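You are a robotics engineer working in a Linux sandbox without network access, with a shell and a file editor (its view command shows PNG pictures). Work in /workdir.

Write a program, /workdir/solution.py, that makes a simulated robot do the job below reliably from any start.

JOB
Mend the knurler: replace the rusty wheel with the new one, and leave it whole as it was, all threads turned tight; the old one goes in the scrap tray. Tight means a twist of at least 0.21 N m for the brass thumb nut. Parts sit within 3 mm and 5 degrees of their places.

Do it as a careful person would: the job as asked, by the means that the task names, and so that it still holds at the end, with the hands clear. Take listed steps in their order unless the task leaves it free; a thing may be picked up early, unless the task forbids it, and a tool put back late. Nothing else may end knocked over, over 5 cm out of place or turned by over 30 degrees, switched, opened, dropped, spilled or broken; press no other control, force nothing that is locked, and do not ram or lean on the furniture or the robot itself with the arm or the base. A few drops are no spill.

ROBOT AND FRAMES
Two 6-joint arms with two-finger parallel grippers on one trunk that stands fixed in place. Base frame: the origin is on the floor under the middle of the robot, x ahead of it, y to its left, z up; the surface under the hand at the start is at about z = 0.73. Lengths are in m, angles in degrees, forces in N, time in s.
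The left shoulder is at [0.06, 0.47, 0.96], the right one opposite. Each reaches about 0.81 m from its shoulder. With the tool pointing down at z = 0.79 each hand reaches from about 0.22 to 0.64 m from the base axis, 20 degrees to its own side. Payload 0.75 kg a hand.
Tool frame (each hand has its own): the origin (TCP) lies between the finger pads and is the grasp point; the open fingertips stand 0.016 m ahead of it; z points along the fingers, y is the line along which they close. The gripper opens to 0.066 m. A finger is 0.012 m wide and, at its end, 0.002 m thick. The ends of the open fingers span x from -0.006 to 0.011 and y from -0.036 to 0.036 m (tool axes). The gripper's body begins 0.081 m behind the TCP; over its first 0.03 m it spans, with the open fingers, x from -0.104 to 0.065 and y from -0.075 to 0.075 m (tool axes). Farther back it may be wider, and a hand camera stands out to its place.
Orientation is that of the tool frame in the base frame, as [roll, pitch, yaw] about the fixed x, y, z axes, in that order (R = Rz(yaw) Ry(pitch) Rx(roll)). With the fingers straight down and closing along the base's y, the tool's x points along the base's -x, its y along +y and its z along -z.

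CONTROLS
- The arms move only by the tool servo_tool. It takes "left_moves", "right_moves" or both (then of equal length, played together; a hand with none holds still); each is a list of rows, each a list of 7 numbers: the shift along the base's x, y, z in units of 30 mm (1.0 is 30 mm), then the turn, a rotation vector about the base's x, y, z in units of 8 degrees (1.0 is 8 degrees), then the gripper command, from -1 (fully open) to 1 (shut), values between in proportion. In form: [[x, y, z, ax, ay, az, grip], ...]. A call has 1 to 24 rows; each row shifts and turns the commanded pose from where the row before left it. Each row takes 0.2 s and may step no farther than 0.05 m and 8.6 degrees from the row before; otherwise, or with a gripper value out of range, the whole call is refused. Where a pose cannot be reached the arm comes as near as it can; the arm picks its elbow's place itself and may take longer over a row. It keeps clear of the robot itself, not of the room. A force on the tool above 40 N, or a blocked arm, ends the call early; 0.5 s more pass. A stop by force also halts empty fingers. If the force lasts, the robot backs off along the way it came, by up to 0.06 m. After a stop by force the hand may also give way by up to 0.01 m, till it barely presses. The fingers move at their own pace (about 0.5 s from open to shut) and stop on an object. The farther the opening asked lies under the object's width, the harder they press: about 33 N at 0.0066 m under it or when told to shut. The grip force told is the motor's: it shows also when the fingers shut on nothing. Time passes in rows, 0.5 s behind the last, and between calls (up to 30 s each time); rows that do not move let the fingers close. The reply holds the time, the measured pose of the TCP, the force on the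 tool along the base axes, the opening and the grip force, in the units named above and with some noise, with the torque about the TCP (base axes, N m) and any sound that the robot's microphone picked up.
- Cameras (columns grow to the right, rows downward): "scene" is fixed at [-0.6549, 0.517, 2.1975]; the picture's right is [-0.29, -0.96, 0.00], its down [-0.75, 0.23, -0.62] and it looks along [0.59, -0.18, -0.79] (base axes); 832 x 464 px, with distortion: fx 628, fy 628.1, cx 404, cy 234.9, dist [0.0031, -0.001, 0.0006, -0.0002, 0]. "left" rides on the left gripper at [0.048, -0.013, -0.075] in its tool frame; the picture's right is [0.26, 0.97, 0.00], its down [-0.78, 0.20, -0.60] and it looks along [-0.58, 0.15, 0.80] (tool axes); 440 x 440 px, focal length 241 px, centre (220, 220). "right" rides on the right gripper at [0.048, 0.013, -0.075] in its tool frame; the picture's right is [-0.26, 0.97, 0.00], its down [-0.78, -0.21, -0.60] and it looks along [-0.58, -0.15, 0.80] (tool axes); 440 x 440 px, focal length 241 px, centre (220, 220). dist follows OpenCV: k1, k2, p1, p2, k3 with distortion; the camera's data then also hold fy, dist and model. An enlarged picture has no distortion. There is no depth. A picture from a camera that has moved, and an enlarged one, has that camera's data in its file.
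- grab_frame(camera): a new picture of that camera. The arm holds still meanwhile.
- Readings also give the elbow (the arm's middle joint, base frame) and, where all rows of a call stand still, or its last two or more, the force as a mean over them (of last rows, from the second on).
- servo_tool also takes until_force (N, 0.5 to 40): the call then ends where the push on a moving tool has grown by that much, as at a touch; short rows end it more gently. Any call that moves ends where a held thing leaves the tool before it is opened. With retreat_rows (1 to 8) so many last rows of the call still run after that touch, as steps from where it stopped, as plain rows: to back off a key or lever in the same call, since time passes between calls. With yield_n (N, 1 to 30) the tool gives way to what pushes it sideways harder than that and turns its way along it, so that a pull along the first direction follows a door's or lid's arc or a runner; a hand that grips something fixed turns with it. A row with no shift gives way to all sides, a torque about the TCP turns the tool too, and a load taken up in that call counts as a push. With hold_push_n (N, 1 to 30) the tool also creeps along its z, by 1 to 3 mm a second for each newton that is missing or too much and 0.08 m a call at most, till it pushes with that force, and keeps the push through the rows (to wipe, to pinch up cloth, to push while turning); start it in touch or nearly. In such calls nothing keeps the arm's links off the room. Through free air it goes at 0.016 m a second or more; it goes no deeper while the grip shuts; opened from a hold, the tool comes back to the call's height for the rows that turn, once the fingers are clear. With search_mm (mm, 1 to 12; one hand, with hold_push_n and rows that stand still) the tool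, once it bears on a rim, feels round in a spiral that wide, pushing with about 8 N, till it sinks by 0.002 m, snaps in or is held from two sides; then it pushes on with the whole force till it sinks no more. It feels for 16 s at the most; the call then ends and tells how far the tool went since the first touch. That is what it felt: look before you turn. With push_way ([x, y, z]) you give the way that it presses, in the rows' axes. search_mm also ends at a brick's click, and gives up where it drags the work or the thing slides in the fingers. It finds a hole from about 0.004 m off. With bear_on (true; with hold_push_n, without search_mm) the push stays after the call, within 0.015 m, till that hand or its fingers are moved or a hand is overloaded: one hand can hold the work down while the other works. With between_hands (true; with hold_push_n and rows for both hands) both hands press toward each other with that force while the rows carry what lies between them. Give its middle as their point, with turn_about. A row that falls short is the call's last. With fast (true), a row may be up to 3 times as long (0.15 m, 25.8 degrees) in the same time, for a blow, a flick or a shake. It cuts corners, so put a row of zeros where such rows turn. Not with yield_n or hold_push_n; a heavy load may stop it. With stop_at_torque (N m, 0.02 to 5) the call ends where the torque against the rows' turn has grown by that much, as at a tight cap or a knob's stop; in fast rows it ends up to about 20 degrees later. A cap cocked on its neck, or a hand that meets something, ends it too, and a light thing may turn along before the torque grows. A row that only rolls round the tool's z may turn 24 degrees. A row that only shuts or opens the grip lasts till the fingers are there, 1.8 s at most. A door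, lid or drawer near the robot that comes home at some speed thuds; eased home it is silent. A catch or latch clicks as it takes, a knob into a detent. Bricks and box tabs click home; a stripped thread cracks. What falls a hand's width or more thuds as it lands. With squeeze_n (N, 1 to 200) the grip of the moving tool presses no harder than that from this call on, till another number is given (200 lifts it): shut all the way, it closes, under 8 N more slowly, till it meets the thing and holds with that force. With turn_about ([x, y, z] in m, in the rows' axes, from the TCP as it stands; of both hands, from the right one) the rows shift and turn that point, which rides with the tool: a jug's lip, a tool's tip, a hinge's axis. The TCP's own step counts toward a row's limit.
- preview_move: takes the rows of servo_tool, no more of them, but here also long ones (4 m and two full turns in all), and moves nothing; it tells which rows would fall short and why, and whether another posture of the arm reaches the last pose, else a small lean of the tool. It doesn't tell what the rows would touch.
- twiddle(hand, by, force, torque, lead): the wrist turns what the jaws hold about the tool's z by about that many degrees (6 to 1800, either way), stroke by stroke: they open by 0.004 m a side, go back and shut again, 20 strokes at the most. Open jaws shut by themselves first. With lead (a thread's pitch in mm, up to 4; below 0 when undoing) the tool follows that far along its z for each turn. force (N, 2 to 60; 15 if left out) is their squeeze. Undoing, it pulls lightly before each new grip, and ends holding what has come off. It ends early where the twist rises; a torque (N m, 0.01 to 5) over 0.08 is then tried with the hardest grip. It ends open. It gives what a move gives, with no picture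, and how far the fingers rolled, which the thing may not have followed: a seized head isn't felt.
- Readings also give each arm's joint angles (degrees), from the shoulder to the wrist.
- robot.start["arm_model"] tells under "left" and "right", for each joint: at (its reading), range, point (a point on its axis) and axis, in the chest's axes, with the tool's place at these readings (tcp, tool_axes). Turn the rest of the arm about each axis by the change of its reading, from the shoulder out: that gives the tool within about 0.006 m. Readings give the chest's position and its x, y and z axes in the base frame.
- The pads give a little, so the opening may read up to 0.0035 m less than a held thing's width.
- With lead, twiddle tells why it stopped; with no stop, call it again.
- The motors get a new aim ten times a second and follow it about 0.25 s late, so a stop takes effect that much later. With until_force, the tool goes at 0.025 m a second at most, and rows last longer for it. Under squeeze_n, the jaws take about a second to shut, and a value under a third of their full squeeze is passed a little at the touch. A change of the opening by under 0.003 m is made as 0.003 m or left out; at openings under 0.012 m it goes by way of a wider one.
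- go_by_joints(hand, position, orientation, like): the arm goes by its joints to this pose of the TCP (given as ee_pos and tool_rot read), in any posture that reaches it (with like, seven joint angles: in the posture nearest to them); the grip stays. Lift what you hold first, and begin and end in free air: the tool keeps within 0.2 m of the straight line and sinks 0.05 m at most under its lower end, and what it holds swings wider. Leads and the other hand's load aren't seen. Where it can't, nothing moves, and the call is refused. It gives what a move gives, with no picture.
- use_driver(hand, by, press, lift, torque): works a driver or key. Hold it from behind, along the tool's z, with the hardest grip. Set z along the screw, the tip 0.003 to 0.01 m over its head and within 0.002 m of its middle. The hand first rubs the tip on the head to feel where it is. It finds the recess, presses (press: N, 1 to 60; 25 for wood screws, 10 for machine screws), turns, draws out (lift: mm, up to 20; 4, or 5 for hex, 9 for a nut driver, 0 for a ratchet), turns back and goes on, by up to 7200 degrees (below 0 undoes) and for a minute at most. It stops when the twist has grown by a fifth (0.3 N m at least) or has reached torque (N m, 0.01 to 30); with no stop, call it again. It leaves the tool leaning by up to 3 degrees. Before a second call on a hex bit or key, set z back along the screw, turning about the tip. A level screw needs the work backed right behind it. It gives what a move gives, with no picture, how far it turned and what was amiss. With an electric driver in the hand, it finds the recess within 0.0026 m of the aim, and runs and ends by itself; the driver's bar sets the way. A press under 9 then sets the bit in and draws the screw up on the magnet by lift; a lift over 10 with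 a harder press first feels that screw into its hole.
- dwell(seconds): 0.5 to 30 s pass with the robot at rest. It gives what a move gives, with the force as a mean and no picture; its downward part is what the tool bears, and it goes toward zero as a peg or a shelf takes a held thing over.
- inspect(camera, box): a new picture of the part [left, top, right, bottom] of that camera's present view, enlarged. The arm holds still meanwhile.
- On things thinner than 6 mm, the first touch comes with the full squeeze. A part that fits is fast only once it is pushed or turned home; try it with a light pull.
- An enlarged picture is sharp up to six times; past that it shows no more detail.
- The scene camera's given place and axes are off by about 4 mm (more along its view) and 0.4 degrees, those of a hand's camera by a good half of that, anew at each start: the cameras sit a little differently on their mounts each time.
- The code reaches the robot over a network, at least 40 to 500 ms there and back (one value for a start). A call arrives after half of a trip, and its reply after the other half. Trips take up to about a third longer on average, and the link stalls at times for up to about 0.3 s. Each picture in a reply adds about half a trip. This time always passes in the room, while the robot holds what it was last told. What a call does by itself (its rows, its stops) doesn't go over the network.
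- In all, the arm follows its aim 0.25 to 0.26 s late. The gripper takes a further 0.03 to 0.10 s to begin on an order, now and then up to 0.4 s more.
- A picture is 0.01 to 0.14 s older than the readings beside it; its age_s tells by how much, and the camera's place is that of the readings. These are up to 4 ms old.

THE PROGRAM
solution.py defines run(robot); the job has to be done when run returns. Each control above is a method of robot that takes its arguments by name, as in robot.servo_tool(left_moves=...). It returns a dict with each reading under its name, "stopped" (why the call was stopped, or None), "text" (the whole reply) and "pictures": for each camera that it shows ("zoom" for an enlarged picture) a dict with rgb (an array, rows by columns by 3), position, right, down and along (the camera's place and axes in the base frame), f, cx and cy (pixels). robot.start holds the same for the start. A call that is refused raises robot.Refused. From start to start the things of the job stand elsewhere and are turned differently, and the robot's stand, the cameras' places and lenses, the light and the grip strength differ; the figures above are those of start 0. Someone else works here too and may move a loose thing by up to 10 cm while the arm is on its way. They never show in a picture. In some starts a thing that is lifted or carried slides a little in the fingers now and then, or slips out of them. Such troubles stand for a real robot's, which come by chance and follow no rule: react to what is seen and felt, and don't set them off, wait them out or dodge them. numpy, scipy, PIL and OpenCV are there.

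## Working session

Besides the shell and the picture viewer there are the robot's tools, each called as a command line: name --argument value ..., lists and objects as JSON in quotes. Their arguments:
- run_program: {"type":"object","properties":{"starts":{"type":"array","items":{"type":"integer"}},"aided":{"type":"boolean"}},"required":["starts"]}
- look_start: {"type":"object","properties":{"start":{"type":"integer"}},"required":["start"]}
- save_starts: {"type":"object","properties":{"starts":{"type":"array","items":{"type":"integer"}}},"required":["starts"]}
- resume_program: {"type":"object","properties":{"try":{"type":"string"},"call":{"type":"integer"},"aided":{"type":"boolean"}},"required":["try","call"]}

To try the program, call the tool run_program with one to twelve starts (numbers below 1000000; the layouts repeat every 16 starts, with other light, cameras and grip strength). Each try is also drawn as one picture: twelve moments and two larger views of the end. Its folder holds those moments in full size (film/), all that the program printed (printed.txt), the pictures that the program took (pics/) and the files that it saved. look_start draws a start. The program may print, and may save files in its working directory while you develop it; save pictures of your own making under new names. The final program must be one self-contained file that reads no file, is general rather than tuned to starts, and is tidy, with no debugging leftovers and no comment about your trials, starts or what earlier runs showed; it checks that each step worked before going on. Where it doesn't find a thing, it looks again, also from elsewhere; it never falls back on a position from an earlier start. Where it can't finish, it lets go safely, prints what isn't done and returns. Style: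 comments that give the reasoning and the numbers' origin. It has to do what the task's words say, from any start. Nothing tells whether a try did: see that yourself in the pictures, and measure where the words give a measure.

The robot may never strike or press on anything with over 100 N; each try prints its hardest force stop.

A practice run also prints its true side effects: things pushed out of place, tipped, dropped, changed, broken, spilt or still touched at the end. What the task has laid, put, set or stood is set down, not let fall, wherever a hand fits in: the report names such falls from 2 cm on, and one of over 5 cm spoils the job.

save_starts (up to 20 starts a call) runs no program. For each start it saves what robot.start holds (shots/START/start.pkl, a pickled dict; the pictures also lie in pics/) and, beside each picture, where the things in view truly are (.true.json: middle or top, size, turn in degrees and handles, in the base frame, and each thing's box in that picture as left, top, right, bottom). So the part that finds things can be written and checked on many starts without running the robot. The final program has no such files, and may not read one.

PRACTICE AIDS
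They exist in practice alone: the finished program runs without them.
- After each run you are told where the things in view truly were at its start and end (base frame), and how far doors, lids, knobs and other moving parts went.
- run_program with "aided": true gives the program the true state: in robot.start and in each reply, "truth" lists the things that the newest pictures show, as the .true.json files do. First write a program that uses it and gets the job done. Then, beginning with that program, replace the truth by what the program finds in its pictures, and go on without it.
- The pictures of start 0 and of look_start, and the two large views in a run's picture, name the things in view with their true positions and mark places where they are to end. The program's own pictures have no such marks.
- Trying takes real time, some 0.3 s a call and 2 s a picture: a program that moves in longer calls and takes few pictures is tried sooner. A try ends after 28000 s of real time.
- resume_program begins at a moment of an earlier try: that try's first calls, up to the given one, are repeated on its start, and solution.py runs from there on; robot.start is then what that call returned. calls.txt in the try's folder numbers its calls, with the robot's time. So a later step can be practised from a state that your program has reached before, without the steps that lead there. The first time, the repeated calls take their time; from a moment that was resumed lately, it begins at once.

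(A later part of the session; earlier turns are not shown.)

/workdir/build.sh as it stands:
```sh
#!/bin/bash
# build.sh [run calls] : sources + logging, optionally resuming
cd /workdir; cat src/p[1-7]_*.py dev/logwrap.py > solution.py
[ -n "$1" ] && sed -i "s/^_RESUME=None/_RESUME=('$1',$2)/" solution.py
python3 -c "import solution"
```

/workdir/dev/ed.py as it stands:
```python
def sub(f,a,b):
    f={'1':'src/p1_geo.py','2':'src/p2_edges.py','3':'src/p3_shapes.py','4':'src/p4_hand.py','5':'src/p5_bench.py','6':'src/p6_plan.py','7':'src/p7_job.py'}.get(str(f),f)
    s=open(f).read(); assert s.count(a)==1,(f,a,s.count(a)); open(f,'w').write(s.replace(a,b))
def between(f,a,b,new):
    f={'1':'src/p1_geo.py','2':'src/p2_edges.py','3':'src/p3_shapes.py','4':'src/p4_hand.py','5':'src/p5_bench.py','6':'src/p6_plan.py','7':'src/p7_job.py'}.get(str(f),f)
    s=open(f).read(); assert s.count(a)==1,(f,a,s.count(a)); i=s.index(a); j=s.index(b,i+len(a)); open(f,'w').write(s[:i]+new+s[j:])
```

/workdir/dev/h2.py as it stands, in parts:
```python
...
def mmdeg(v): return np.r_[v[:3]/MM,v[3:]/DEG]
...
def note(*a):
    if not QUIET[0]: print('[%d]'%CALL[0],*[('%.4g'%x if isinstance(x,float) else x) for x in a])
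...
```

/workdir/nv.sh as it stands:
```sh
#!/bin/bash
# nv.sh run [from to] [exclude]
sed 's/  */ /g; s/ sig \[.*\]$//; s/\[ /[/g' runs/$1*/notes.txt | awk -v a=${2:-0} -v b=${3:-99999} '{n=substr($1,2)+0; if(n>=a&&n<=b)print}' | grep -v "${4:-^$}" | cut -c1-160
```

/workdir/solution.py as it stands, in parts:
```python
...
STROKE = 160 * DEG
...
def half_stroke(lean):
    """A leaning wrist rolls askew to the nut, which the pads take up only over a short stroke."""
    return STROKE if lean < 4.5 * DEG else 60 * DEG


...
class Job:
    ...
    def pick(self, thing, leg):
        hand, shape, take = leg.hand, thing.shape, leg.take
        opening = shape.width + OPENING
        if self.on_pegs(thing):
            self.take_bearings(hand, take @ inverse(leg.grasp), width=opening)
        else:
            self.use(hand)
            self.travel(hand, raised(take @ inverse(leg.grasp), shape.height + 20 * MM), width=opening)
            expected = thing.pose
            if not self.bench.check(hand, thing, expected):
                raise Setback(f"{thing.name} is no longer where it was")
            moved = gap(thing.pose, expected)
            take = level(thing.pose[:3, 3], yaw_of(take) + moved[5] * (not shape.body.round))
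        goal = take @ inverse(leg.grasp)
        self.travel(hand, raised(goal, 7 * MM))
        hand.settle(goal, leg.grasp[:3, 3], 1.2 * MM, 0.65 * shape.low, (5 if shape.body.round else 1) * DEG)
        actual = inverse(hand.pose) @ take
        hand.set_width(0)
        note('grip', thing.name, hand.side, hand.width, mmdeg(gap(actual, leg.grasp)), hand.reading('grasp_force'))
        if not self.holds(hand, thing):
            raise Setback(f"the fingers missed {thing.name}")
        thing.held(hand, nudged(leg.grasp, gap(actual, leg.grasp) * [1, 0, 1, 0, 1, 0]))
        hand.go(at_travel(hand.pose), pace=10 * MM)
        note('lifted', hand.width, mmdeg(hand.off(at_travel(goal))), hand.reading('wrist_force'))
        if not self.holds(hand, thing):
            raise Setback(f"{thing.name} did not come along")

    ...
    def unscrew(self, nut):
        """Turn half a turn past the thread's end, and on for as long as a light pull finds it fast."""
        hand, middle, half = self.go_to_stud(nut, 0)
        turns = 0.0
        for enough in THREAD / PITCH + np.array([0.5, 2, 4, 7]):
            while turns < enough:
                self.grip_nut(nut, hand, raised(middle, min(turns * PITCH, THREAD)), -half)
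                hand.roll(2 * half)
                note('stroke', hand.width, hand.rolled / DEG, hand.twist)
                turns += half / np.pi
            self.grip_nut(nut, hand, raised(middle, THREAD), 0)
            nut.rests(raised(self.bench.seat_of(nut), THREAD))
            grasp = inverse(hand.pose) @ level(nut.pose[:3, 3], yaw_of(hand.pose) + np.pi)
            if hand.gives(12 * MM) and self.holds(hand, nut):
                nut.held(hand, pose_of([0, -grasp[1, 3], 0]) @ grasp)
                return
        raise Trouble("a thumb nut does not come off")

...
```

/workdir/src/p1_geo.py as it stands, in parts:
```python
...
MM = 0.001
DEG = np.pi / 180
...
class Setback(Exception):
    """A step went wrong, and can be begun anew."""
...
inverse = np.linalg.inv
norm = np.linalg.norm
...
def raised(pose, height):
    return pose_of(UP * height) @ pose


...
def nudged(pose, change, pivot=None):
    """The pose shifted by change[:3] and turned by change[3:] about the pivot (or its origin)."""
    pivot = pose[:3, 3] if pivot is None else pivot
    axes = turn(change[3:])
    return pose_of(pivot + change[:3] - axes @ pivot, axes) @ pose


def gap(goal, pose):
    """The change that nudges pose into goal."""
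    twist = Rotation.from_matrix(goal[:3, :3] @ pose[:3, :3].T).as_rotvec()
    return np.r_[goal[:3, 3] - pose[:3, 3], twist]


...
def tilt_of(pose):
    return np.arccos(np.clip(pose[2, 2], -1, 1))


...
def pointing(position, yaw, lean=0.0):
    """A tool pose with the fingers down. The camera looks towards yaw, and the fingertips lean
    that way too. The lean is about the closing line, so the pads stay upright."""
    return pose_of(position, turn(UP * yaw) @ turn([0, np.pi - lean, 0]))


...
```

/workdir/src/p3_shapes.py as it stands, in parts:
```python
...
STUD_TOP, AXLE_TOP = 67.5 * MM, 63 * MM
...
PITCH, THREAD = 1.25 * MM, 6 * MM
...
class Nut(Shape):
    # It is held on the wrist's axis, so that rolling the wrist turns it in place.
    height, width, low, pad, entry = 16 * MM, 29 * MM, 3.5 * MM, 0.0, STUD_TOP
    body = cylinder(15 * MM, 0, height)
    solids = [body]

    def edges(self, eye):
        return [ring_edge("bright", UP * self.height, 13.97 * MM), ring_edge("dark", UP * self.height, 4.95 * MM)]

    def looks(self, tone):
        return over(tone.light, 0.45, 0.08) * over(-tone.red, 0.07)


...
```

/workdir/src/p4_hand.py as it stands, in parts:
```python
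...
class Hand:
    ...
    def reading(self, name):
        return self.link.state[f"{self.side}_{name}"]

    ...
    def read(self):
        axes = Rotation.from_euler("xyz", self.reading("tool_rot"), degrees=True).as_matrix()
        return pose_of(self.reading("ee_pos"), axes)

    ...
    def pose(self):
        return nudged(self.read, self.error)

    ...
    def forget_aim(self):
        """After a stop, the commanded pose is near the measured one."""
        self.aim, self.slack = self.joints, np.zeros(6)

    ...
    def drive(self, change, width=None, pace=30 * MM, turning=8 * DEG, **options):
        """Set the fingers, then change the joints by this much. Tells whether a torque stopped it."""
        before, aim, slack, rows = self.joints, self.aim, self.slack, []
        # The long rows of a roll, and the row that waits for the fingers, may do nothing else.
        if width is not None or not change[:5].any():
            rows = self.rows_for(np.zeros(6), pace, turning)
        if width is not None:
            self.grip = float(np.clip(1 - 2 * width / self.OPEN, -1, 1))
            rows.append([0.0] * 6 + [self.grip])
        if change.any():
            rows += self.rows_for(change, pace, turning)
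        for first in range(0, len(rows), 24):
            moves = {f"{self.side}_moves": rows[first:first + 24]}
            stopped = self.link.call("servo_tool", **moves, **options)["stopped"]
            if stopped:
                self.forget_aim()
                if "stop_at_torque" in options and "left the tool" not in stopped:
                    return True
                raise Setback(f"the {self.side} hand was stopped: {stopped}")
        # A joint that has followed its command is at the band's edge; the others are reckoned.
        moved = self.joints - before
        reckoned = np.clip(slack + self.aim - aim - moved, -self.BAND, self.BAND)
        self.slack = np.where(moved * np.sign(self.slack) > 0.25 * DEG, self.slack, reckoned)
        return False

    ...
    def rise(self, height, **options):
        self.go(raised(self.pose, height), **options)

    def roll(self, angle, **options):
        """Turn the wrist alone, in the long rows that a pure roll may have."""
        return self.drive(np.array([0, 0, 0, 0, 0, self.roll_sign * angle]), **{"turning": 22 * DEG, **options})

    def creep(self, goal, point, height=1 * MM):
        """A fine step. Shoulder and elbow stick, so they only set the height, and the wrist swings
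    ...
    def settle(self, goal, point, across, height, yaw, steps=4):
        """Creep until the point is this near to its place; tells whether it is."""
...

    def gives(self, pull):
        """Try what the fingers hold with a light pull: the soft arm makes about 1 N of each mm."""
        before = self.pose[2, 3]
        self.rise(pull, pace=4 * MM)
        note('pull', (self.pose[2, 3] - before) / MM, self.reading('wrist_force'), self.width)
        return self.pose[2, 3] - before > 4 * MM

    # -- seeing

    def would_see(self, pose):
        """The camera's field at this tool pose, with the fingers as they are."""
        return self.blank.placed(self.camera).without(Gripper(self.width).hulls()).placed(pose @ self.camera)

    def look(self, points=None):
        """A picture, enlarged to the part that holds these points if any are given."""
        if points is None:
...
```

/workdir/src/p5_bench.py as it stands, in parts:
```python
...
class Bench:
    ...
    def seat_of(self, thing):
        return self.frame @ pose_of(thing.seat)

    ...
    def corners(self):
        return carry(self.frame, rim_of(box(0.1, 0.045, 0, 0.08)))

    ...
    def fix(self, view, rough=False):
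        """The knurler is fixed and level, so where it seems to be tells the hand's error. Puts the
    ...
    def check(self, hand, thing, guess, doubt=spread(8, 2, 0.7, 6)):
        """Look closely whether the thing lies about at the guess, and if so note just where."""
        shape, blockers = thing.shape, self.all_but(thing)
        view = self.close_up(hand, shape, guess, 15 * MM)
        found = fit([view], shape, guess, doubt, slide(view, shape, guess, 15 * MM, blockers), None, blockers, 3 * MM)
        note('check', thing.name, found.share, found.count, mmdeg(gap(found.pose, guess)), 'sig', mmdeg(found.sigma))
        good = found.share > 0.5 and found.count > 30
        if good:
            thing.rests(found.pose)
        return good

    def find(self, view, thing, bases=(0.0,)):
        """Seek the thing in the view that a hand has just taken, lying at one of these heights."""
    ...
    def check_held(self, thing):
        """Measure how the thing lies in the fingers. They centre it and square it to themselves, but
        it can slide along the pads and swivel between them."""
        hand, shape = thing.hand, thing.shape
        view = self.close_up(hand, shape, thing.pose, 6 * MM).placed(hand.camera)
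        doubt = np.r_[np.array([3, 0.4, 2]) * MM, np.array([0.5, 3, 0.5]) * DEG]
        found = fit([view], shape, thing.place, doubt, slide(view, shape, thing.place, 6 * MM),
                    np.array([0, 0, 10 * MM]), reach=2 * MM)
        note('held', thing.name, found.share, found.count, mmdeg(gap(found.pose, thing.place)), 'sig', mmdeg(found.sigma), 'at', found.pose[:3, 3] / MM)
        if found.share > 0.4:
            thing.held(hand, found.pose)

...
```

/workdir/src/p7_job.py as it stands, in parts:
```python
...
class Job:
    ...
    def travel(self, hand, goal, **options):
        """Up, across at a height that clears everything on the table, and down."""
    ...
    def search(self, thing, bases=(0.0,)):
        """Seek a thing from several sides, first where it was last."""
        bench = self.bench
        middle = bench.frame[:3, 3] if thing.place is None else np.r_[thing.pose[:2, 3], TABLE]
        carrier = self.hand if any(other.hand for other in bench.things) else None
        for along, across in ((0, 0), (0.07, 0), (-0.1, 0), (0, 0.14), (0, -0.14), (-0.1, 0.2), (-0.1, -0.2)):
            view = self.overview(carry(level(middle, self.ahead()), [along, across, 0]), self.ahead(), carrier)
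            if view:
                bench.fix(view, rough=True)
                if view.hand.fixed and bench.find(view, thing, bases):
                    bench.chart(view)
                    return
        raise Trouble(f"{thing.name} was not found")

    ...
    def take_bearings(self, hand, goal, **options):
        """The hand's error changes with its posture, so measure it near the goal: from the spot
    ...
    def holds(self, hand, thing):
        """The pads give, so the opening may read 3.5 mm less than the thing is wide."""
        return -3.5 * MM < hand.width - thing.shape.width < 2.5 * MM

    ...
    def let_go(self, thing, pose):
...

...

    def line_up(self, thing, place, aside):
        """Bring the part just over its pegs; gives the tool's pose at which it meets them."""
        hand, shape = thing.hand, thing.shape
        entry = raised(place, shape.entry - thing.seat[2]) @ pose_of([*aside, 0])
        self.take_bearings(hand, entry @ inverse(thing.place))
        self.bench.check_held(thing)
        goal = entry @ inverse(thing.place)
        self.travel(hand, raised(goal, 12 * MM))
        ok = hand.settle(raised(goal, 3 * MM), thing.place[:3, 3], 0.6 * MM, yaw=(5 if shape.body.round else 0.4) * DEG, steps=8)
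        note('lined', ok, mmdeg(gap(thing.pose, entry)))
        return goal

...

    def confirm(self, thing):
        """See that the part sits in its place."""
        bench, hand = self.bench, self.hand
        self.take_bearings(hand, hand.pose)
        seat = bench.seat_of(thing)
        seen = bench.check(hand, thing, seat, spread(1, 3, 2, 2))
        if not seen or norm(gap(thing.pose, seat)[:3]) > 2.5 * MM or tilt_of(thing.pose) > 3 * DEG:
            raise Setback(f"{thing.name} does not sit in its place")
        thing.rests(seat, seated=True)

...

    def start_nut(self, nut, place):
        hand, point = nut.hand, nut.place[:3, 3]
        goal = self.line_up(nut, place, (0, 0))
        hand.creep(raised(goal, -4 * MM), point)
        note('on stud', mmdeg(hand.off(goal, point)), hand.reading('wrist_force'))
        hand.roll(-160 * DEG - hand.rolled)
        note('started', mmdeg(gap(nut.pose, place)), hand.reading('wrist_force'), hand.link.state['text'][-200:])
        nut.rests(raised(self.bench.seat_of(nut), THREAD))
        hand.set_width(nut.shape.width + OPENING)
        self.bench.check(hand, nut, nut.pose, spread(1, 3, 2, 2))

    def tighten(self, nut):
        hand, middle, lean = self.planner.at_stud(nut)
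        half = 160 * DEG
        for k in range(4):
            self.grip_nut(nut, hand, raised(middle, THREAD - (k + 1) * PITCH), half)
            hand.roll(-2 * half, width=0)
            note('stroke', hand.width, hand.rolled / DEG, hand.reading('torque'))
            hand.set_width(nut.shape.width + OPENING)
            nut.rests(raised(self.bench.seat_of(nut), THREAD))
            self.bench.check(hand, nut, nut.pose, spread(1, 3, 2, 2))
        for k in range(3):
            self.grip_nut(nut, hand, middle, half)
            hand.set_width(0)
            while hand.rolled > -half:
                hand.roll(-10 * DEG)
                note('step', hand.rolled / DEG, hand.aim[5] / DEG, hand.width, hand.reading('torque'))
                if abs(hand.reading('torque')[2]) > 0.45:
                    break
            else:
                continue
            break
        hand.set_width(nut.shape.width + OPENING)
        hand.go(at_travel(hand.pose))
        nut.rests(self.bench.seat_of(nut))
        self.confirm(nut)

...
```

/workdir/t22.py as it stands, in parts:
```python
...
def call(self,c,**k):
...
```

```bash
cd /workdir && cp -r src old/src_020 && cat dev/ed.py && cat t22.py && cat > /tmp/e1.py <<'EOF'
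exec(open('dev/ed.py').read())
sub(4,'''        before, aim, slack, rows = self.joints, self.aim, self.slack, []
''','''        rows = []
''')
sub(4,'''        # A joint that has followed its command is at the band's edge; the others are reckoned.
        moved = self.joints - before
        reckoned = np.clip(slack + self.aim - aim - moved, -self.BAND, self.BAND)
        self.slack = np.where(moved * np.sign(self.slack) > 0.25 * DEG, self.slack, reckoned)
''','')
between(4,'    def gives(self, pull):','    # -- seeing','''    def press(self, search=False):
        """Sink under a push of 8 N, for long enough to go 50 mm; or feel round for a hole with it."""
        rows = {f"{self.side}_moves": [[0.0] * 6 + [self.grip]] * (3 if search else 16)}
        options = {"search_mm": 5} if search else {}
        r = self.link.call("servo_tool", **rows, hold_push_n=8, push_way=[0, 0, -1], **options)
        note('press', search, r['stopped'] and r['stopped'][:60], self.reading('wrist_force'), self.width)
        self.forget_aim()

    def gives(self):
        """Try what the fingers hold with a pull of 10 to 20 N. The arm is the softer the farther it
        reaches: 3 N a mm at 0.3 m from the shoulder, 1 N at 0.55 m."""
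        before = self.pose[2, 3]
        pull = 0.024 * norm((self.pose[:3, 3] - self.arm.shoulder)[:2])
        self.rise(pull, pace=4 * MM)
        note('pull', pull / MM, (self.pose[2, 3] - before) / MM, self.reading('wrist_force'), self.width)
        return self.pose[2, 3] - before > pull / 3

''')
sub(3,'16 * MM, 29 * MM, 3.5 * MM, 0.0, STUD_TOP','16 * MM, 29 * MM, 6 * MM, 0.0, STUD_TOP')
sub(5,'good = found.share > 0.5 and found.count > 30','good = found.share > (0.33 if thing is self.tray else 0.4) and found.count > 30')
sub(5,'if found.share > 0.4:\n            thing.held','if found.share > 0.3:\n            thing.held')
sub(7,'1.2 * MM, 0.65 * shape.low, (5','1.2 * MM, min(0.65 * shape.low, 2.5 * MM), (5')
sub(7,'''                if view.hand.fixed and bench.find(view, thing, bases):
''','''                if view.hand.fixed and (thing.place is not None and bench.check(view.hand, thing, thing.pose)
                                        or bench.find(view, thing, bases)):
''')
between(7,'    def line_up(self, thing, place, aside):','    def confirm(self, thing):','''    def line_up(self, thing, place):
        """Bring the part over its pegs and lower it 4 mm past their tops."""
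        hand, shape = thing.hand, thing.shape
        entry = raised(place, shape.entry - thing.seat[2])
        self.take_bearings(hand, entry @ inverse(thing.place))
        self.bench.check_held(thing)
        goal, point = entry @ inverse(thing.place), thing.place[:3, 3]
        self.travel(hand, raised(goal, 12 * MM))
        keep = hand.error
        self.bench.fix(hand.look(self.bench.corners()))
        note('DRY', mmdeg(gap(thing.pose, nudged(hand.read, keep) @ thing.place)))
        hand.error = keep
        ok = hand.settle(raised(goal, 3 * MM), point, 0.6 * MM, 1.5 * MM, (5 if shape.body.round else 0.4) * DEG, 8)
        note('lined', ok, mmdeg(gap(thing.pose, entry)))
        hand.creep(raised(goal, -4 * MM), point)
        note('peck', mmdeg(gap(thing.pose, entry)), hand.reading('wrist_force'))

    def mount(self, thing, place):
        """Slip a wheel or the bridge over its pegs; if it lands on them, feel round for the holes."""
        hand = thing.hand
        self.line_up(thing, place)
        for search in (False, True):
            hand.press(search)
            note('sink', mmdeg(gap(thing.pose, place)))
            if not self.holds(hand, thing):
                raise Setback(f"{thing.name} has left the fingers")
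            if gap(thing.pose, place)[2] < 3 * MM:
                self.let_go(thing, place)
                return self.confirm(thing)
        raise Setback(f"{thing.name} did not find its pegs")

''')
sub(7,'hand.gives(12 * MM)','hand.gives()')
between(7,'    def start_nut(self, nut, place):','    def tighten(self, nut):','''    def start_nut(self, nut, place):
        """Press the nut lightly on its stud and turn it, and see that a light pull finds it fast.
        If it does not, it has missed the stud, which is then felt for."""
        hand = nut.hand
        for search in (False, True):
            self.line_up(nut, place)
            if search:
                hand.press(search)
            hand.roll(max(-half_stroke(tilt_of(hand.pose @ pointing((0, 0, 0), 0))), -STROKE - hand.rolled))
            note('started', mmdeg(gap(nut.pose, place)), hand.reading('wrist_force'))
            if not hand.gives():
                return self.let_go(nut, raised(self.bench.seat_of(nut), THREAD))
        raise Setback("a thumb nut did not catch its thread")

''')
EOF
python3 /tmp/e1.py && ./build.sh && echo ok
```

```text
def sub(f,a,b):
    f={'1':'src/p1_geo.py','2':'src/p2_edges.py','3':'src/p3_shapes.py','4':'src/p4_hand.py','5':'src/p5_bench.py','6':'src/p6_plan.py','7':'src/p7_job.py'}.get(str(f),f)
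    s=open(f).read(); assert s.count(a)==1,(f,a,s.count(a)); open(f,'w').write(s.replace(a,b))
def between(f,a,b,new):
    f={'1':'src/p1_geo.py','2':'src/p2_edges.py','3':'src/p3_shapes.py','4':'src/p4_hand.py','5':'src/p5_bench.py','6':'src/p6_plan.py','7':'src/p7_job.py'}.get(str(f),f)
    s=open(f).read(); assert s.count(a)==1,(f,a,s.count(a)); i=s.index(a); j=s.index(b,i+len(a)); open(f,'w').write(s[:i]+new+s[j:])
exec(open('dev/h2.py').read())
run,name,a,b=sys.argv[1],sys.argv[2],int(sys.argv[3]),int(sys.argv[4])
st,log=load(run)
oc=Link.call; J=[None]
def call(self,c,**k):
    r=oc(self,c,**k); job=J[0]
    if a<=CALL[0]<=b and job.bench.frame is not None:
        th=getattr(job.bench,name) if not name.startswith('nut') else job.bench.nuts[int(name[3])]
        key={'bridge':'bridge','new':'new wheel','old':'rusty'}.get(name,'thumb nut')
        K=inverse(job.bench.frame); est=K@th.pose@pose_of(UP*th.shape.height/2)
        T=[t for t in r.get('truth',[]) if key in t['name'] and 'centre' in t]
        s=''
        for t in T:
            p=inverse(KT)@level(t['centre'],t['yaw']*DEG)
            if norm(p[:3,3]-est[:3,3])<0.04: s+=' true %s %.1f'%(p[:3,3]/MM,yaw_of(p)/DEG)+str({k:v for k,v in t.items() if k not in('name','centre','yaw','box','size','handles')})
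        print(CALL[0],c[:5],'est',est[:3,3]/MM,Rotation.from_matrix(est[:3,:3]).as_euler('xyz',degrees=True),s)
    return r
Link.call=call
for n,k,r in [(0,0,st)]+log:
    T=[t for t in r.get('truth',[]) if t['name']=='yellow bridge']
    if T: KT=level([*T[0]['centre'][:2],TABLE],T[0]['yaw']*DEG); print(T[0]); break
oi=Job.__init__
def init(self,robot): oi(self,robot); J[0]=self
Job.__init__=init
replay(run,b)
ok
```

run_program --starts '[42,32,21,30]' --aided true

```text
start 42: the program ran to its end; ended at 330 s after 216 calls; force stops 0; side effects: none; picture: runs/021_start42/film.png
truly, at the start (base frame, m): new wheel middle [0.361, 0.036, 0.741], turned 169.0 degrees; yellow bridge middle [0.477, 0.085, 0.786], turned -90.0 degrees; brass thumb nut middle [0.477, 0.143, 0.799], turned -90.0 degrees; brass thumb nut middle [0.477, 0.027, 0.799], turned -90.0 degrees; rusty wheel middle [0.477, 0.085, 0.769], turned -90.0 degrees; scrap tray top [0.515, -0.063, 0.734], turned 107.0 degrees; scrap tray middle [0.515, -0.063, 0.745], turned -73.0 degrees; stirrers middle [0.362, 0.39, 0.738], turned -6.0 degrees; black lids middle [0.487, 0.39, 0.738], turned -90.0 degrees; red plug middle [0.545, -0.358, 0.737], turned 180.0 degrees; blue plug middle [0.505, -0.394, 0.737], turned 180.0 degrees; sample box right front ear middle [0.356, 0.48, 0.731], turned to -0.0 degrees (shut 90.0, open 0.0); sample box right side middle [0.458, 0.48, 0.731], turned to 0.0 degrees (shut 90.0, open 0.0); leaflet middle [0.746, 0.066, 0.863], turned -98.0 degrees; black plug middle [0.585, -0.394, 0.737], turned 180.0 degrees; yellow plug middle [0.625, -0.358, 0.737], turned 180.0 degrees
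truly, at the end (base frame, m): bronze bush middle [0.477, 0.085, 0.751], turned -90.0 degrees; new wheel middle [0.361, 0.036, 0.741], turned 169.0 degrees; yellow bridge middle [0.348, 0.168, 0.735], turned -91.0 degrees; brass thumb nut middle [0.445, 0.245, 0.738], turned 29.0 degrees; brass thumb nut middle [0.506, 0.274, 0.738], turned 39.0 degrees; rusty wheel middle [0.412, -0.103, 0.741], turned -120.0 degrees; scrap tray top [0.515, -0.063, 0.734], turned 107.0 degrees; stirrers middle [0.362, 0.39, 0.738], turned -6.0 degrees; sample box right front ear middle [0.356, 0.48, 0.731], turned to -0.0 degrees (shut 90.0, open 0.0); sample box right side middle [0.458, 0.48, 0.731], turned to 0.0 degrees (shut 90.0, open 0.0); sample box inner wall middle [0.305, 0.6, 0.731], turned to 0.0 degrees (shut 90.0, open 0.0); black lids middle [0.487, 0.39, 0.738], turned -90.0 degrees; sample box wall top middle [0.331, 0.6, 0.731], turned to -0.0 degrees (shut 90.0, open 0.0); sample box front wall middle [0.358, 0.6, 0.731], turned to -0.0 degrees (shut 90.0, open 0.0); blue plug middle [0.505, -0.394, 0.737], turned 180.0 degrees; sample box middle [0.458, 0.6, 0.731], turned -90.0 degrees
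truly, parts that move: sample box right front ear turns from 90 (shut) to 0 (open) degrees: -0 at the start, -0 to -0 on the way, -0 at the end; sample box right side turns from 90 (shut) to 0 (open) degrees: 0 at the start, 0 to 0 on the way, 0 at the end; sample box inner wall turns from 90 (shut) to 0 (open) degrees: 0 at the start, 0 to 0 on the way, 0 at the end; sample box wall top turns from 90 (shut) to 0 (open) degrees: -0 at the start, -0 to -0 on the way, -0 at the end; sample box front wall turns from 90 (shut) to 0 (open) degrees: -0 at the start, -0 to -0 on the way, -0 at the end; sample box right back ear turns from 90 (shut) to 0 (open) degrees: 0 at the start, 0 to 0 on the way, 0 at the end; sample box right lid wing turns from 90 (shut) to 0 (open) degrees: 0 at the start, 0 to 0 on the way, 0 at the end; sample box back wall turns from 90 (shut) to 0 (open) degrees: -0 at the start, -0 to -0 on the way, -0 at the end
Trying again: something is under the rusty wheel
Trying again: something is under the rusty wheel
Trying again: something is under the rusty wheel
Trying again: something is under the rusty wheel
Trying again: something is under the rusty wheel
Trying again: something is under the rusty wheel
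Stopped, because too much went wrong with the rusty wheel. Not done: lay the rusty wheel in the tray, put in the new wheel, put back the bridge, screw on the first thumb nut, screw on the second thumb nut.

start 32: the program ran to its end; ended at 490 s after 271 calls; force stops 0; side effects: none; picture: runs/021_start32/film.png
truly, at the start (base frame, m): new wheel middle [0.239, 0.137, 0.741], turned -37.0 degrees; yellow bridge middle [0.277, 0.256, 0.786], turned -45.0 degrees; brass thumb nut middle [0.236, 0.297, 0.799], turned -45.0 degrees; brass thumb nut middle [0.318, 0.215, 0.799], turned -45.0 degrees; rusty wheel middle [0.277, 0.256, 0.769], turned -45.0 degrees; scrap tray top [0.386, 0.087, 0.734], turned 129.0 degrees; leaflet middle [0.439, 0.491, 0.863], turned -55.0 degrees; scrap tray middle [0.386, 0.087, 0.745], turned -51.0 degrees; red plug middle [0.639, -0.009, 0.737], turned -135.0 degrees; blue plug middle [0.636, -0.063, 0.737], turned -135.0 degrees
truly, at the end (base frame, m): new wheel middle [0.277, 0.256, 0.769], turned -82.0 degrees; yellow bridge middle [0.278, 0.256, 0.786], turned -45.0 degrees; brass thumb nut middle [0.236, 0.297, 0.799], turned 91.0 degrees; brass thumb nut middle [0.318, 0.215, 0.799], turned 119.0 degrees; rusty wheel middle [0.39, 0.084, 0.745], turned -59.0 degrees; scrap tray top [0.387, 0.087, 0.734], turned 129.0 degrees; leaflet middle [0.439, 0.491, 0.863], turned -55.0 degrees; scrap tray middle [0.387, 0.087, 0.745], turned -51.0 degrees

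start 21: the program ran to its end; ended at 558 s after 310 calls; force stops 0; side effects: none; picture: runs/021_start21/film.png
truly, at the start (base frame, m): bronze bush middle [0.419, 0.115, 0.751], turned -45.0 degrees; new wheel middle [0.383, 0.004, 0.741], turned -108.0 degrees; yellow bridge middle [0.419, 0.115, 0.786], turned -45.0 degrees; brass thumb nut middle [0.378, 0.156, 0.799], turned -45.0 degrees; brass thumb nut middle [0.46, 0.074, 0.799], turned -45.0 degrees; rusty wheel middle [0.419, 0.115, 0.769], turned -45.0 degrees; scrap tray top [0.546, -0.032, 0.734], turned 126.0 degrees; leaflet middle [0.628, 0.3, 0.863], turned -49.0 degrees; black lids middle [0.21, 0.337, 0.738], turned -45.0 degrees; stirrers middle [0.122, 0.249, 0.738], turned 39.0 degrees; scrap tray middle [0.546, -0.032, 0.745], turned -54.0 degrees; sample box right side middle [0.126, 0.381, 0.731], turned to 0.0 degrees (shut 90.0, open 0.0); sample box right back ear middle [0.197, 0.451, 0.731], turned to 0.0 degrees (shut 90.0, open 0.0)
truly, at the end (base frame, m): bronze bush middle [0.419, 0.115, 0.751], turned -45.0 degrees; new wheel middle [0.419, 0.114, 0.769], turned -92.0 degrees; yellow bridge middle [0.419, 0.114, 0.786], turned -45.0 degrees; brass thumb nut middle [0.378, 0.156, 0.799], turned 119.0 degrees; brass thumb nut middle [0.46, 0.074, 0.799], turned 115.0 degrees; rusty wheel middle [0.546, -0.03, 0.745], turned -133.0 degrees; scrap tray top [0.546, -0.032, 0.734], turned 126.0 degrees; black lids middle [0.21, 0.337, 0.738], turned -45.0 degrees; sample box right back ear middle [0.197, 0.451, 0.731], turned to 0.0 degrees (shut 90.0, open 0.0); sample box right lid wing middle [0.259, 0.528, 0.731], turned to 0.0 degrees (shut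 90.0, open 0.0); sample box right side middle [0.126, 0.381, 0.731], turned to 0.0 degrees (shut 90.0, open 0.0); stirrers middle [0.122, 0.249, 0.738], turned 39.0 degrees; sample box back wall middle [0.112, 0.536, 0.731], turned to -0.0 degrees (shut 90.0, open 0.0); sample box lid middle [0.179, 0.604, 0.731], turned to 0.0 degrees (shut 90.0, open 0.0); sample box middle [0.041, 0.465, 0.731], turned -45.0 degrees; sample box lid flap middle [0.243, 0.668, 0.731], turned to 0.0 degrees (shut 90.0, open 0.0)
truly, parts that move: sample box right side turns from 90 (shut) to 0 (open) degrees: 0 at the start, 0 to 0 on the way, 0 at the end; sample box right back ear turns from 90 (shut) to 0 (open) degrees: 0 at the start, 0 to 0 on the way, 0 at the end; sample box right lid wing turns from 90 (shut) to 0 (open) degrees: 0 at the start, 0 to 0 on the way, 0 at the end; sample box back wall turns from 90 (shut) to 0 (open) degrees: -0 at the start, -0 to -0 on the way, -0 at the end; sample box lid turns from 90 (shut) to 0 (open) degrees: 0 at the start, 0 to 0 on the way, 0 at the end; sample box lid flap turns from 90 (shut) to 0 (open) degrees: 0 at the start, 0 to 0 on the way, 0 at the end

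start 30: the program ran to its end; ended at 617 s after 369 calls; force stops 0; side effects: none; picture: runs/021_start30/film.png
truly, at the start (base frame, m): new wheel middle [0.5, 0.023, 0.741], turned -63.0 degrees; yellow bridge middle [0.427, 0.035, 0.786], turned -90.0 degrees; brass thumb nut middle [0.427, 0.093, 0.799], turned -90.0 degrees; brass thumb nut middle [0.427, -0.023, 0.799], turned -90.0 degrees; rusty wheel middle [0.427, 0.035, 0.769], turned -90.0 degrees; scrap tray top [0.43, -0.135, 0.734], turned 81.0 degrees; scrap tray middle [0.43, -0.135, 0.745], turned -99.0 degrees; stirrers middle [0.312, 0.34, 0.738], turned -6.0 degrees; red plug middle [0.495, -0.408, 0.737], turned 180.0 degrees; blue plug middle [0.455, -0.444, 0.737], turned 180.0 degrees; black lids middle [0.437, 0.34, 0.738], turned -90.0 degrees; leaflet middle [0.657, 0.021, 0.863], turned -94.0 degrees; yellow plug middle [0.575, -0.408, 0.737], turned 180.0 degrees; black plug middle [0.535, -0.444, 0.737], turned 180.0 degrees; sample box right front ear middle [0.306, 0.43, 0.731], turned to -0.0 degrees (shut 90.0, open 0.0); sample box right side middle [0.408, 0.43, 0.731], turned to 0.0 degrees (shut 90.0, open 0.0)
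truly, at the end (base frame, m): new wheel middle [0.427, 0.035, 0.769], turned -90.0 degrees; yellow bridge middle [0.427, 0.035, 0.786], turned -90.0 degrees; brass thumb nut middle [0.427, 0.093, 0.799], turned -29.0 degrees; brass thumb nut middle [0.427, -0.023, 0.799], turned 96.0 degrees; rusty wheel middle [0.428, -0.134, 0.745], turned -75.0 degrees; scrap tray top [0.43, -0.135, 0.734], turned 81.0 degrees; stirrers middle [0.312, 0.34, 0.738], turned -6.0 degrees; sample box right front ear middle [0.306, 0.43, 0.731], turned to -0.0 degrees (shut 90.0, open 0.0); sample box right side middle [0.408, 0.43, 0.731], turned to 0.0 degrees (shut 90.0, open 0.0); sample box wall top middle [0.281, 0.55, 0.731], turned to -0.0 degrees (shut 90.0, open 0.0); sample box inner wall middle [0.255, 0.55, 0.731], turned to 0.0 degrees (shut 90.0, open 0.0); black lids middle [0.437, 0.34, 0.738], turned -90.0 degrees; sample box front wall middle [0.308, 0.55, 0.731], turned to -0.0 degrees (shut 90.0, open 0.0); blue plug middle [0.455, -0.444, 0.737], turned 180.0 degrees; sample box middle [0.408, 0.55, 0.731], turned -90.0 degrees; red plug middle [0.495, -0.408, 0.737], turned 180.0 degrees
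truly, parts that move: sample box right front ear turns from 90 (shut) to 0 (open) degrees: -0 at the start, -0 to -0 on the way, -0 at the end; sample box right side turns from 90 (shut) to 0 (open) degrees: 0 at the start, 0 to 0 on the way, 0 at the end; sample box wall top turns from 90 (shut) to 0 (open) degrees: -0 at the start, -0 to -0 on the way, -0 at the end; sample box inner wall turns from 90 (shut) to 0 (open) degrees: 0 at the start, 0 to 0 on the way, 0 at the end; sample box front wall turns from 90 (shut) to 0 (open) degrees: -0 at the start, -0 to -0 on the way, -0 at the end; sample box right back ear turns from 90 (shut) to 0 (open) degrees: 0 at the start, 0 to 0 on the way, 0 at the end; sample box back wall turns from 90 (shut) to 0 (open) degrees: -0 at the start, -0 to -0 on the way, -0 at the end; sample box right lid wing turns from 90 (shut) to 0 (open) degrees: 0 at the start, 0 to 0 on the way, 0 at the end
Trying again: the left hand was stopped: stopped in row 4 (left hand): the held thing left the tool; the commanded pose is now the measured one
Trying again: the new wheel did not find its pegs
Trying again: the left hand was stopped: stopped in row 8 (left hand): the held thing left the tool; the commanded pose is now the measured one
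Stopped, because a thumb nut does not sit in its place. Not done: screw on the second thumb nut.
```

```bash
cd /workdir && ./nv.sh 021_start42 130 999 'regrip\|stroke' | head -60; echo; ./nv.sh 021_start32 0 999 'regrip\|stroke\|fix\|check\|anchor\|calib\|found'
```

```text
[130] fix left False True 0.6461 392 err [-8.58 0.98 -2.13 -0.16 -3.97 -4.88]
[137] grip the bridge left 0.0315 [-0.07 0.56 -1.23 -0.05 0.1 -0.06] 32.8
[138] lifted 0.0315 [1.25 -1.39 2.93 -0.31 -0.55 0.33] [-0.9, 0.2, -4.9]
[141] held the bridge 0.9179 202 [-0.08 0.04 -0.19 -0.21 0.24 -0.07]
[143] down the bridge [1.86 -2.91 0.05 -0.48 -0.07 0.16] [-5.6, 4.7, 8.1]
[145] leg the rusty wheel left 1.346 lean 0 False take -45 put [111.26 -124.14 0. ] -60
[147] fix left False True 0.4861 148 err [-7.95 -0.36 -2.31 -0.62 -3.9 -4.75]
[152] grip the rusty wheel left 0.046 [0.9 0.11 -0.6 0.49 -0.02 -0.09] 33.1
[153] lifted 0.046 [-0.43 0.34 5.21 -0.86 0.27 0.18] [2.1, -0.7, -5.2]
[156] held the rusty wheel 0.5149 50 [0.27 0.26 -2.32 0.07 -1.18 0.03]
[158] down the rusty wheel [4.01 -1.46 2.19 -0.34 -0.06 0.33] [-5.3, 10.5, 3.2]
[160] leg the rusty wheel right 3.074 lean 6 True take 60 put [147.9 37.23 4.41] 75
[164] check the rusty wheel 0.4782 65 [3.25 -5.14 3.12 -0.18 -0.58 -3.41]
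[168] grip the rusty wheel right 0.046 [0.83 0.55 -1.8 -0.13 0.29 -0.04] 32.8
[169] lifted 0.046 [0.11 1.17 5.68 0.5 -0.15 0.06] [0.4, 0.7, -6.2]
[171] check the scrap tray 0.6739 90 [2.98 -4.14 0.43 0.04 0.08 -0.26]
[172] held the rusty wheel 0.5742 59 [4.41 1.11 -0.17 0.11 2.28 0.12]
[174] down the rusty wheel [2.23 4.93 7.67 1. -0.8 0.24] [-11.0, -9.6, 7.1]
[174] SETBACK something is under the rusty wheel
[175] leg the rusty wheel right 1.452 lean 8.57 True take None put [152.1 40.14 4.84] 75
[177] check the scrap tray 0.7541 102 [-0.37 -0.26 0.19 -0. -0.02 -0.02]
[178] held the rusty wheel 0.6427 62 [0.61 0.21 -0.71 -0.07 0.8 0.05]
[180] down the rusty wheel [2.06 1.5 7.73 0.39 -0.35 -0.01] [-2.2, -2.1, 9.0]
[180] SETBACK something is under the rusty wheel
[181] leg the rusty wheel right 1.537 lean 9.368 True take None put [152.35 39.76 5.03] 105
[184] check the scrap tray 0.7075 103 [0.8 -0.26 -0.01 -0.03 -0.04 0.03]
[185] held the rusty wheel 0.6496 63 [0.06 0.07 -0.06 -0.08 0.24 0.03]
[187] down the rusty wheel [3.91 2.92 7.73 0.76 -0.47 -0.09] [-1.4, -1.4, 7.4]
[187] SETBACK something is under the rusty wheel
[188] leg the rusty wheel right 1.545 lean 9.612 True take None put [152.62 40.56 5.01] 105
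[190] check the scrap tray 0.717 96 [0.28 0.37 0.16 -0.05 -0.07 -0.17]
[191] held the rusty wheel 0.5957 59 [0.13 0.02 -0.14 -0.04 0.17 0.01]
[193] down the rusty wheel [4.84 3.69 10.49 1.2 -0.82 -0.09] [-7.1, -7.6, 7.5]
[193] SETBACK something is under the rusty wheel
[194] leg the rusty wheel right 1.57 lean 9.78 True take None put [152.25 40.85 5.18] 105
[196] check the scrap tray 0.7407 95 [-0.61 -0.38 -0. -0.01 -0.03 -0.04]
[197] held the rusty wheel 0.6355 62 [2.59 -0. 4.32 0.04 5.68 -0.01]
[199] down the rusty wheel [1.73 3.13 7.53 1.4 -0.35 -0.34] [-9.0, -5.3, 7.3]
[199] SETBACK something is under the rusty wheel
[200] leg the rusty wheel right 0.6061 lean 15.46 True take None put [152.62 40.23 5.18] 75
[203] check the scrap tray 0.5854 76 [0.67 -0.11 0.22 0.02 0.03 -0.13]
[204] held the rusty wheel 0.7119 68 [0.3 0.09 0.05 -0.25 1.36 0.08]
[206] down the rusty wheel [2.58 3.64 7.4 0.68 -0.63 -0.07] [-9.1, -7.6, 7.0]
[206] SETBACK something is under the rusty wheel
[206] GAVE UP too much went wrong with the rusty wheel
[206] leg the rusty wheel right 0.02242 lean 16.82 True take None put [202.19 -75.85 0. ] 45
[210] held the rusty wheel 0.6951 67 [0.45 0.05 -0.01 -0.13 1.18 0.04]
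[212] down the rusty wheel [6.19 5.84 9.65 1.21 -1.13 -0.23] [-6.1, -8.3, 15.5]
[216] real 545 s cpu 8 clock [330.2]

[44] pull 5.961 5.3 [-1.6, 0.2, -4.9] 0.0283
[44] leg a thumb nut left 0.01264 lean 0.2097 True take None put [-131.34 144.29 0. ] 0
[48] held a thumb nut 0.4877 34 [2.45 -0.24 -1.71 -0. -1.27 -0.01]
[50] down a thumb nut [0.87 1.7 -0.12 0.29 0.17 0.41] [-5.6, 1.3, 23.0]
[79] pull 8.737 7 [1.1, -0.8, -3.8] 0.0288
[79] leg a thumb nut left 0.02576 lean 0.7766 True take None put [117.16 100.17 0. ] -30
[83] held a thumb nut 0.3522 26 [0.89 -0.2 -1.95 -0.06 -2.37 -0.01]
[85] down a thumb nut [1.13 -1.16 2.33 -0.05 -0.34 -0.09] [-2.1, 0.6, 11.9]
[87] leg the bridge left 5.907 lean 0 True take -46.24 put [-94.92 95.57 0. ] -16.24
[93] grip the bridge left 0.0315 [0.37 0.26 -0.82 -0.05 -0.37 0.09] 32.8
[94] lifted 0.0316 [-1.07 0.11 -2.15 -0. 0.04 -0.4 ] [0.0, 0.1, -4.5]
[97] held the bridge 0.6663 172 [-1. -0.03 -0.47 0.09 -0.14 0.4 ]
[99] down the bridge [-1.87 1.23 -0.19 0.16 0.7 -0.28] [-9.6, 5.1, 22.2]
[101] leg the rusty wheel left 0.4864 lean 0 True take -45 put [195.85 -42.02 3.3 ] -60
[108] grip the rusty wheel left 0.0475 [-0.44 -0.39 -1.01 0.12 0.26 0.25] 32.8
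[109] lifted 0.0475 [-0.88 -0.13 -0.9 0.09 0.69 -0.36] [-0.1, -0.2, -5.6]
[112] held the rusty wheel 0.5108 57 [-0.36 0.32 -0.98 -0.02 -1.76 0.02]
[114] down the rusty wheel [2.32 -2.96 3.45 -0.34 -0.17 -0.23] [-6.1, 7.3, 5.3]
[116] leg the new wheel left 0.3337 lean 0 True take 0 put [0. 0. 28.] -45
[122] grip the new wheel left 0.0471 [-0.04 0.5 -0.69 -0. 0.01 -0.36] 33.1
[123] lifted 0.0471 [-0.25 -1.88 2. -0.2 0. 0.26] [0.1, 1.0, -7.0]
[126] held the new wheel 0.8964 88 [1.39 0.05 -0.25 -0.06 -0.88 0. ]
[129] DRY [-0.32 0.16 -0.2 0.11 -0.25 0. ]
[131] lined True [0.02 0.37 2.2 0.47 0.28 -0.06]
[132] peck [-0.02 -0.12 -4.11 0.25 0.36 0.14] [0.6, 0.2, -0.4]
[133] press False None [0.0, -0.5, 3.1] 0.0471
[133] sink [-0.11 -0.6 0.47 0.04 0.3 0.25]
[138] leg the bridge left 5.905 lean 0 True take -16.52 put [0. 0. 51.] -46.24
[147] grip the bridge left 0.0316 [-0.07 0.67 -0.7 -0.18 -0.14 -0.06] 33
[148] lifted 0.0316 [-1.3 0.69 -0.16 -0.24 0.33 -0.06] [-0.7, 0.2, -4.6]
[151] held the bridge 0.882 193 [-0.55 -0. 0.51 0.24 1.35 -0.03]
[154] DRY [0. 0. 0. 0. 0. 0.]
[155] lined True [-0.37 0.3 2.91 0.07 0.04 -0.36]
[156] peck [-0.37 0. -1.09 0.07 0.04 -0.36] [-2.9, 2.7, 13.5]
[157] press False None [-4.6, 2.4, 20.4] 0.0316
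[157] sink [-1.2 -0.14 -0.78 0.22 0.16 -0.56]
[162] leg a thumb nut left 1.5 lean 0 True take 0 put [-58. 0. 61.] -45
[169] grip a thumb nut left 0.0282 [-1.11 -0.33 -1.37 0.04 -0.2 0.11] 33
[170] lifted 0.0282 [2.34 1.89 -1.53 0.45 0.31 0.06] [-1.2, -0.8, -3.2]
[173] held a thumb nut 0.7414 51 [-0.8 0.21 -0.64 0.21 1.82 -0.01]
[176] DRY [2.39 0.4 1.48 0.34 -0.66 0.19]
[177] lined True [0.04 -0.56 2.59 0.26 0.48 -0.33]
[178] peck [0.44 -0.25 -2. 0.25 0.21 -0.12] [-0.4, -0.2, 10.0]
[179] started [-3. -0.84 3.73 2.61 -2.19 -156.61] [-0.9, -1.7, -8.5]
[180] pull 5.938 1.5 [3.1, -7.8, -25.9] 0.0282
[208] met 5.333 148.7 -0.2536 [0.1, np.float64(0.03757451114140889), np.float64(0.09040882321435638), np.float64(0.10016822842420757), np.float64(0.076802594531
[211] wring 146.8 0.0282 0.3296 [0.29, 0.23]
[216] leg a thumb nut left 1.51 lean 0 True take -30 put [58. 0. 61.] -45
[223] grip a thumb nut left 0.0286 [-0.2 0.08 -1.84 -0.27 -0.05 0.07] 33.3
[224] lifted 0.0286 [-2.05 -0.2 0.7 0.2 0.16 -0.58] [-0.3, -0.1, -4.1]
[227] held a thumb nut 0.9023 62 [-0.72 0.07 1.55 0.06 0.91 -0. ]
[229] DRY [0.55 0.94 0.28 0.09 -0.15 0.13]
[230] lined True [-0.28 -0.36 3.13 0.06 -0.02 -0.07]
[231] peck [-1.01 -0.49 -0.18 -0.01 0.05 -0.07] [-2.0, 0.6, 12.4]
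[232] started [0.44 -1.26 4.69 4.21 -3.03 -157.32] [1.5, -2.0, -0.5]
[233] pull 8.745 -0.2 [6.0, -6.0, -22.0] 0.0283
[260] met 4.444 -157.1 -0.2048 [0.1, np.float64(0.060447612575367175), np.float64(0.07181113510683243), np.float64(0.10089660847852151), np.float64(0.0553703044
[263] wring -159.5 0.0286 0.4099 [0.32, 0.3]
[271] real 762 s cpu 11 clock [490.2]
```

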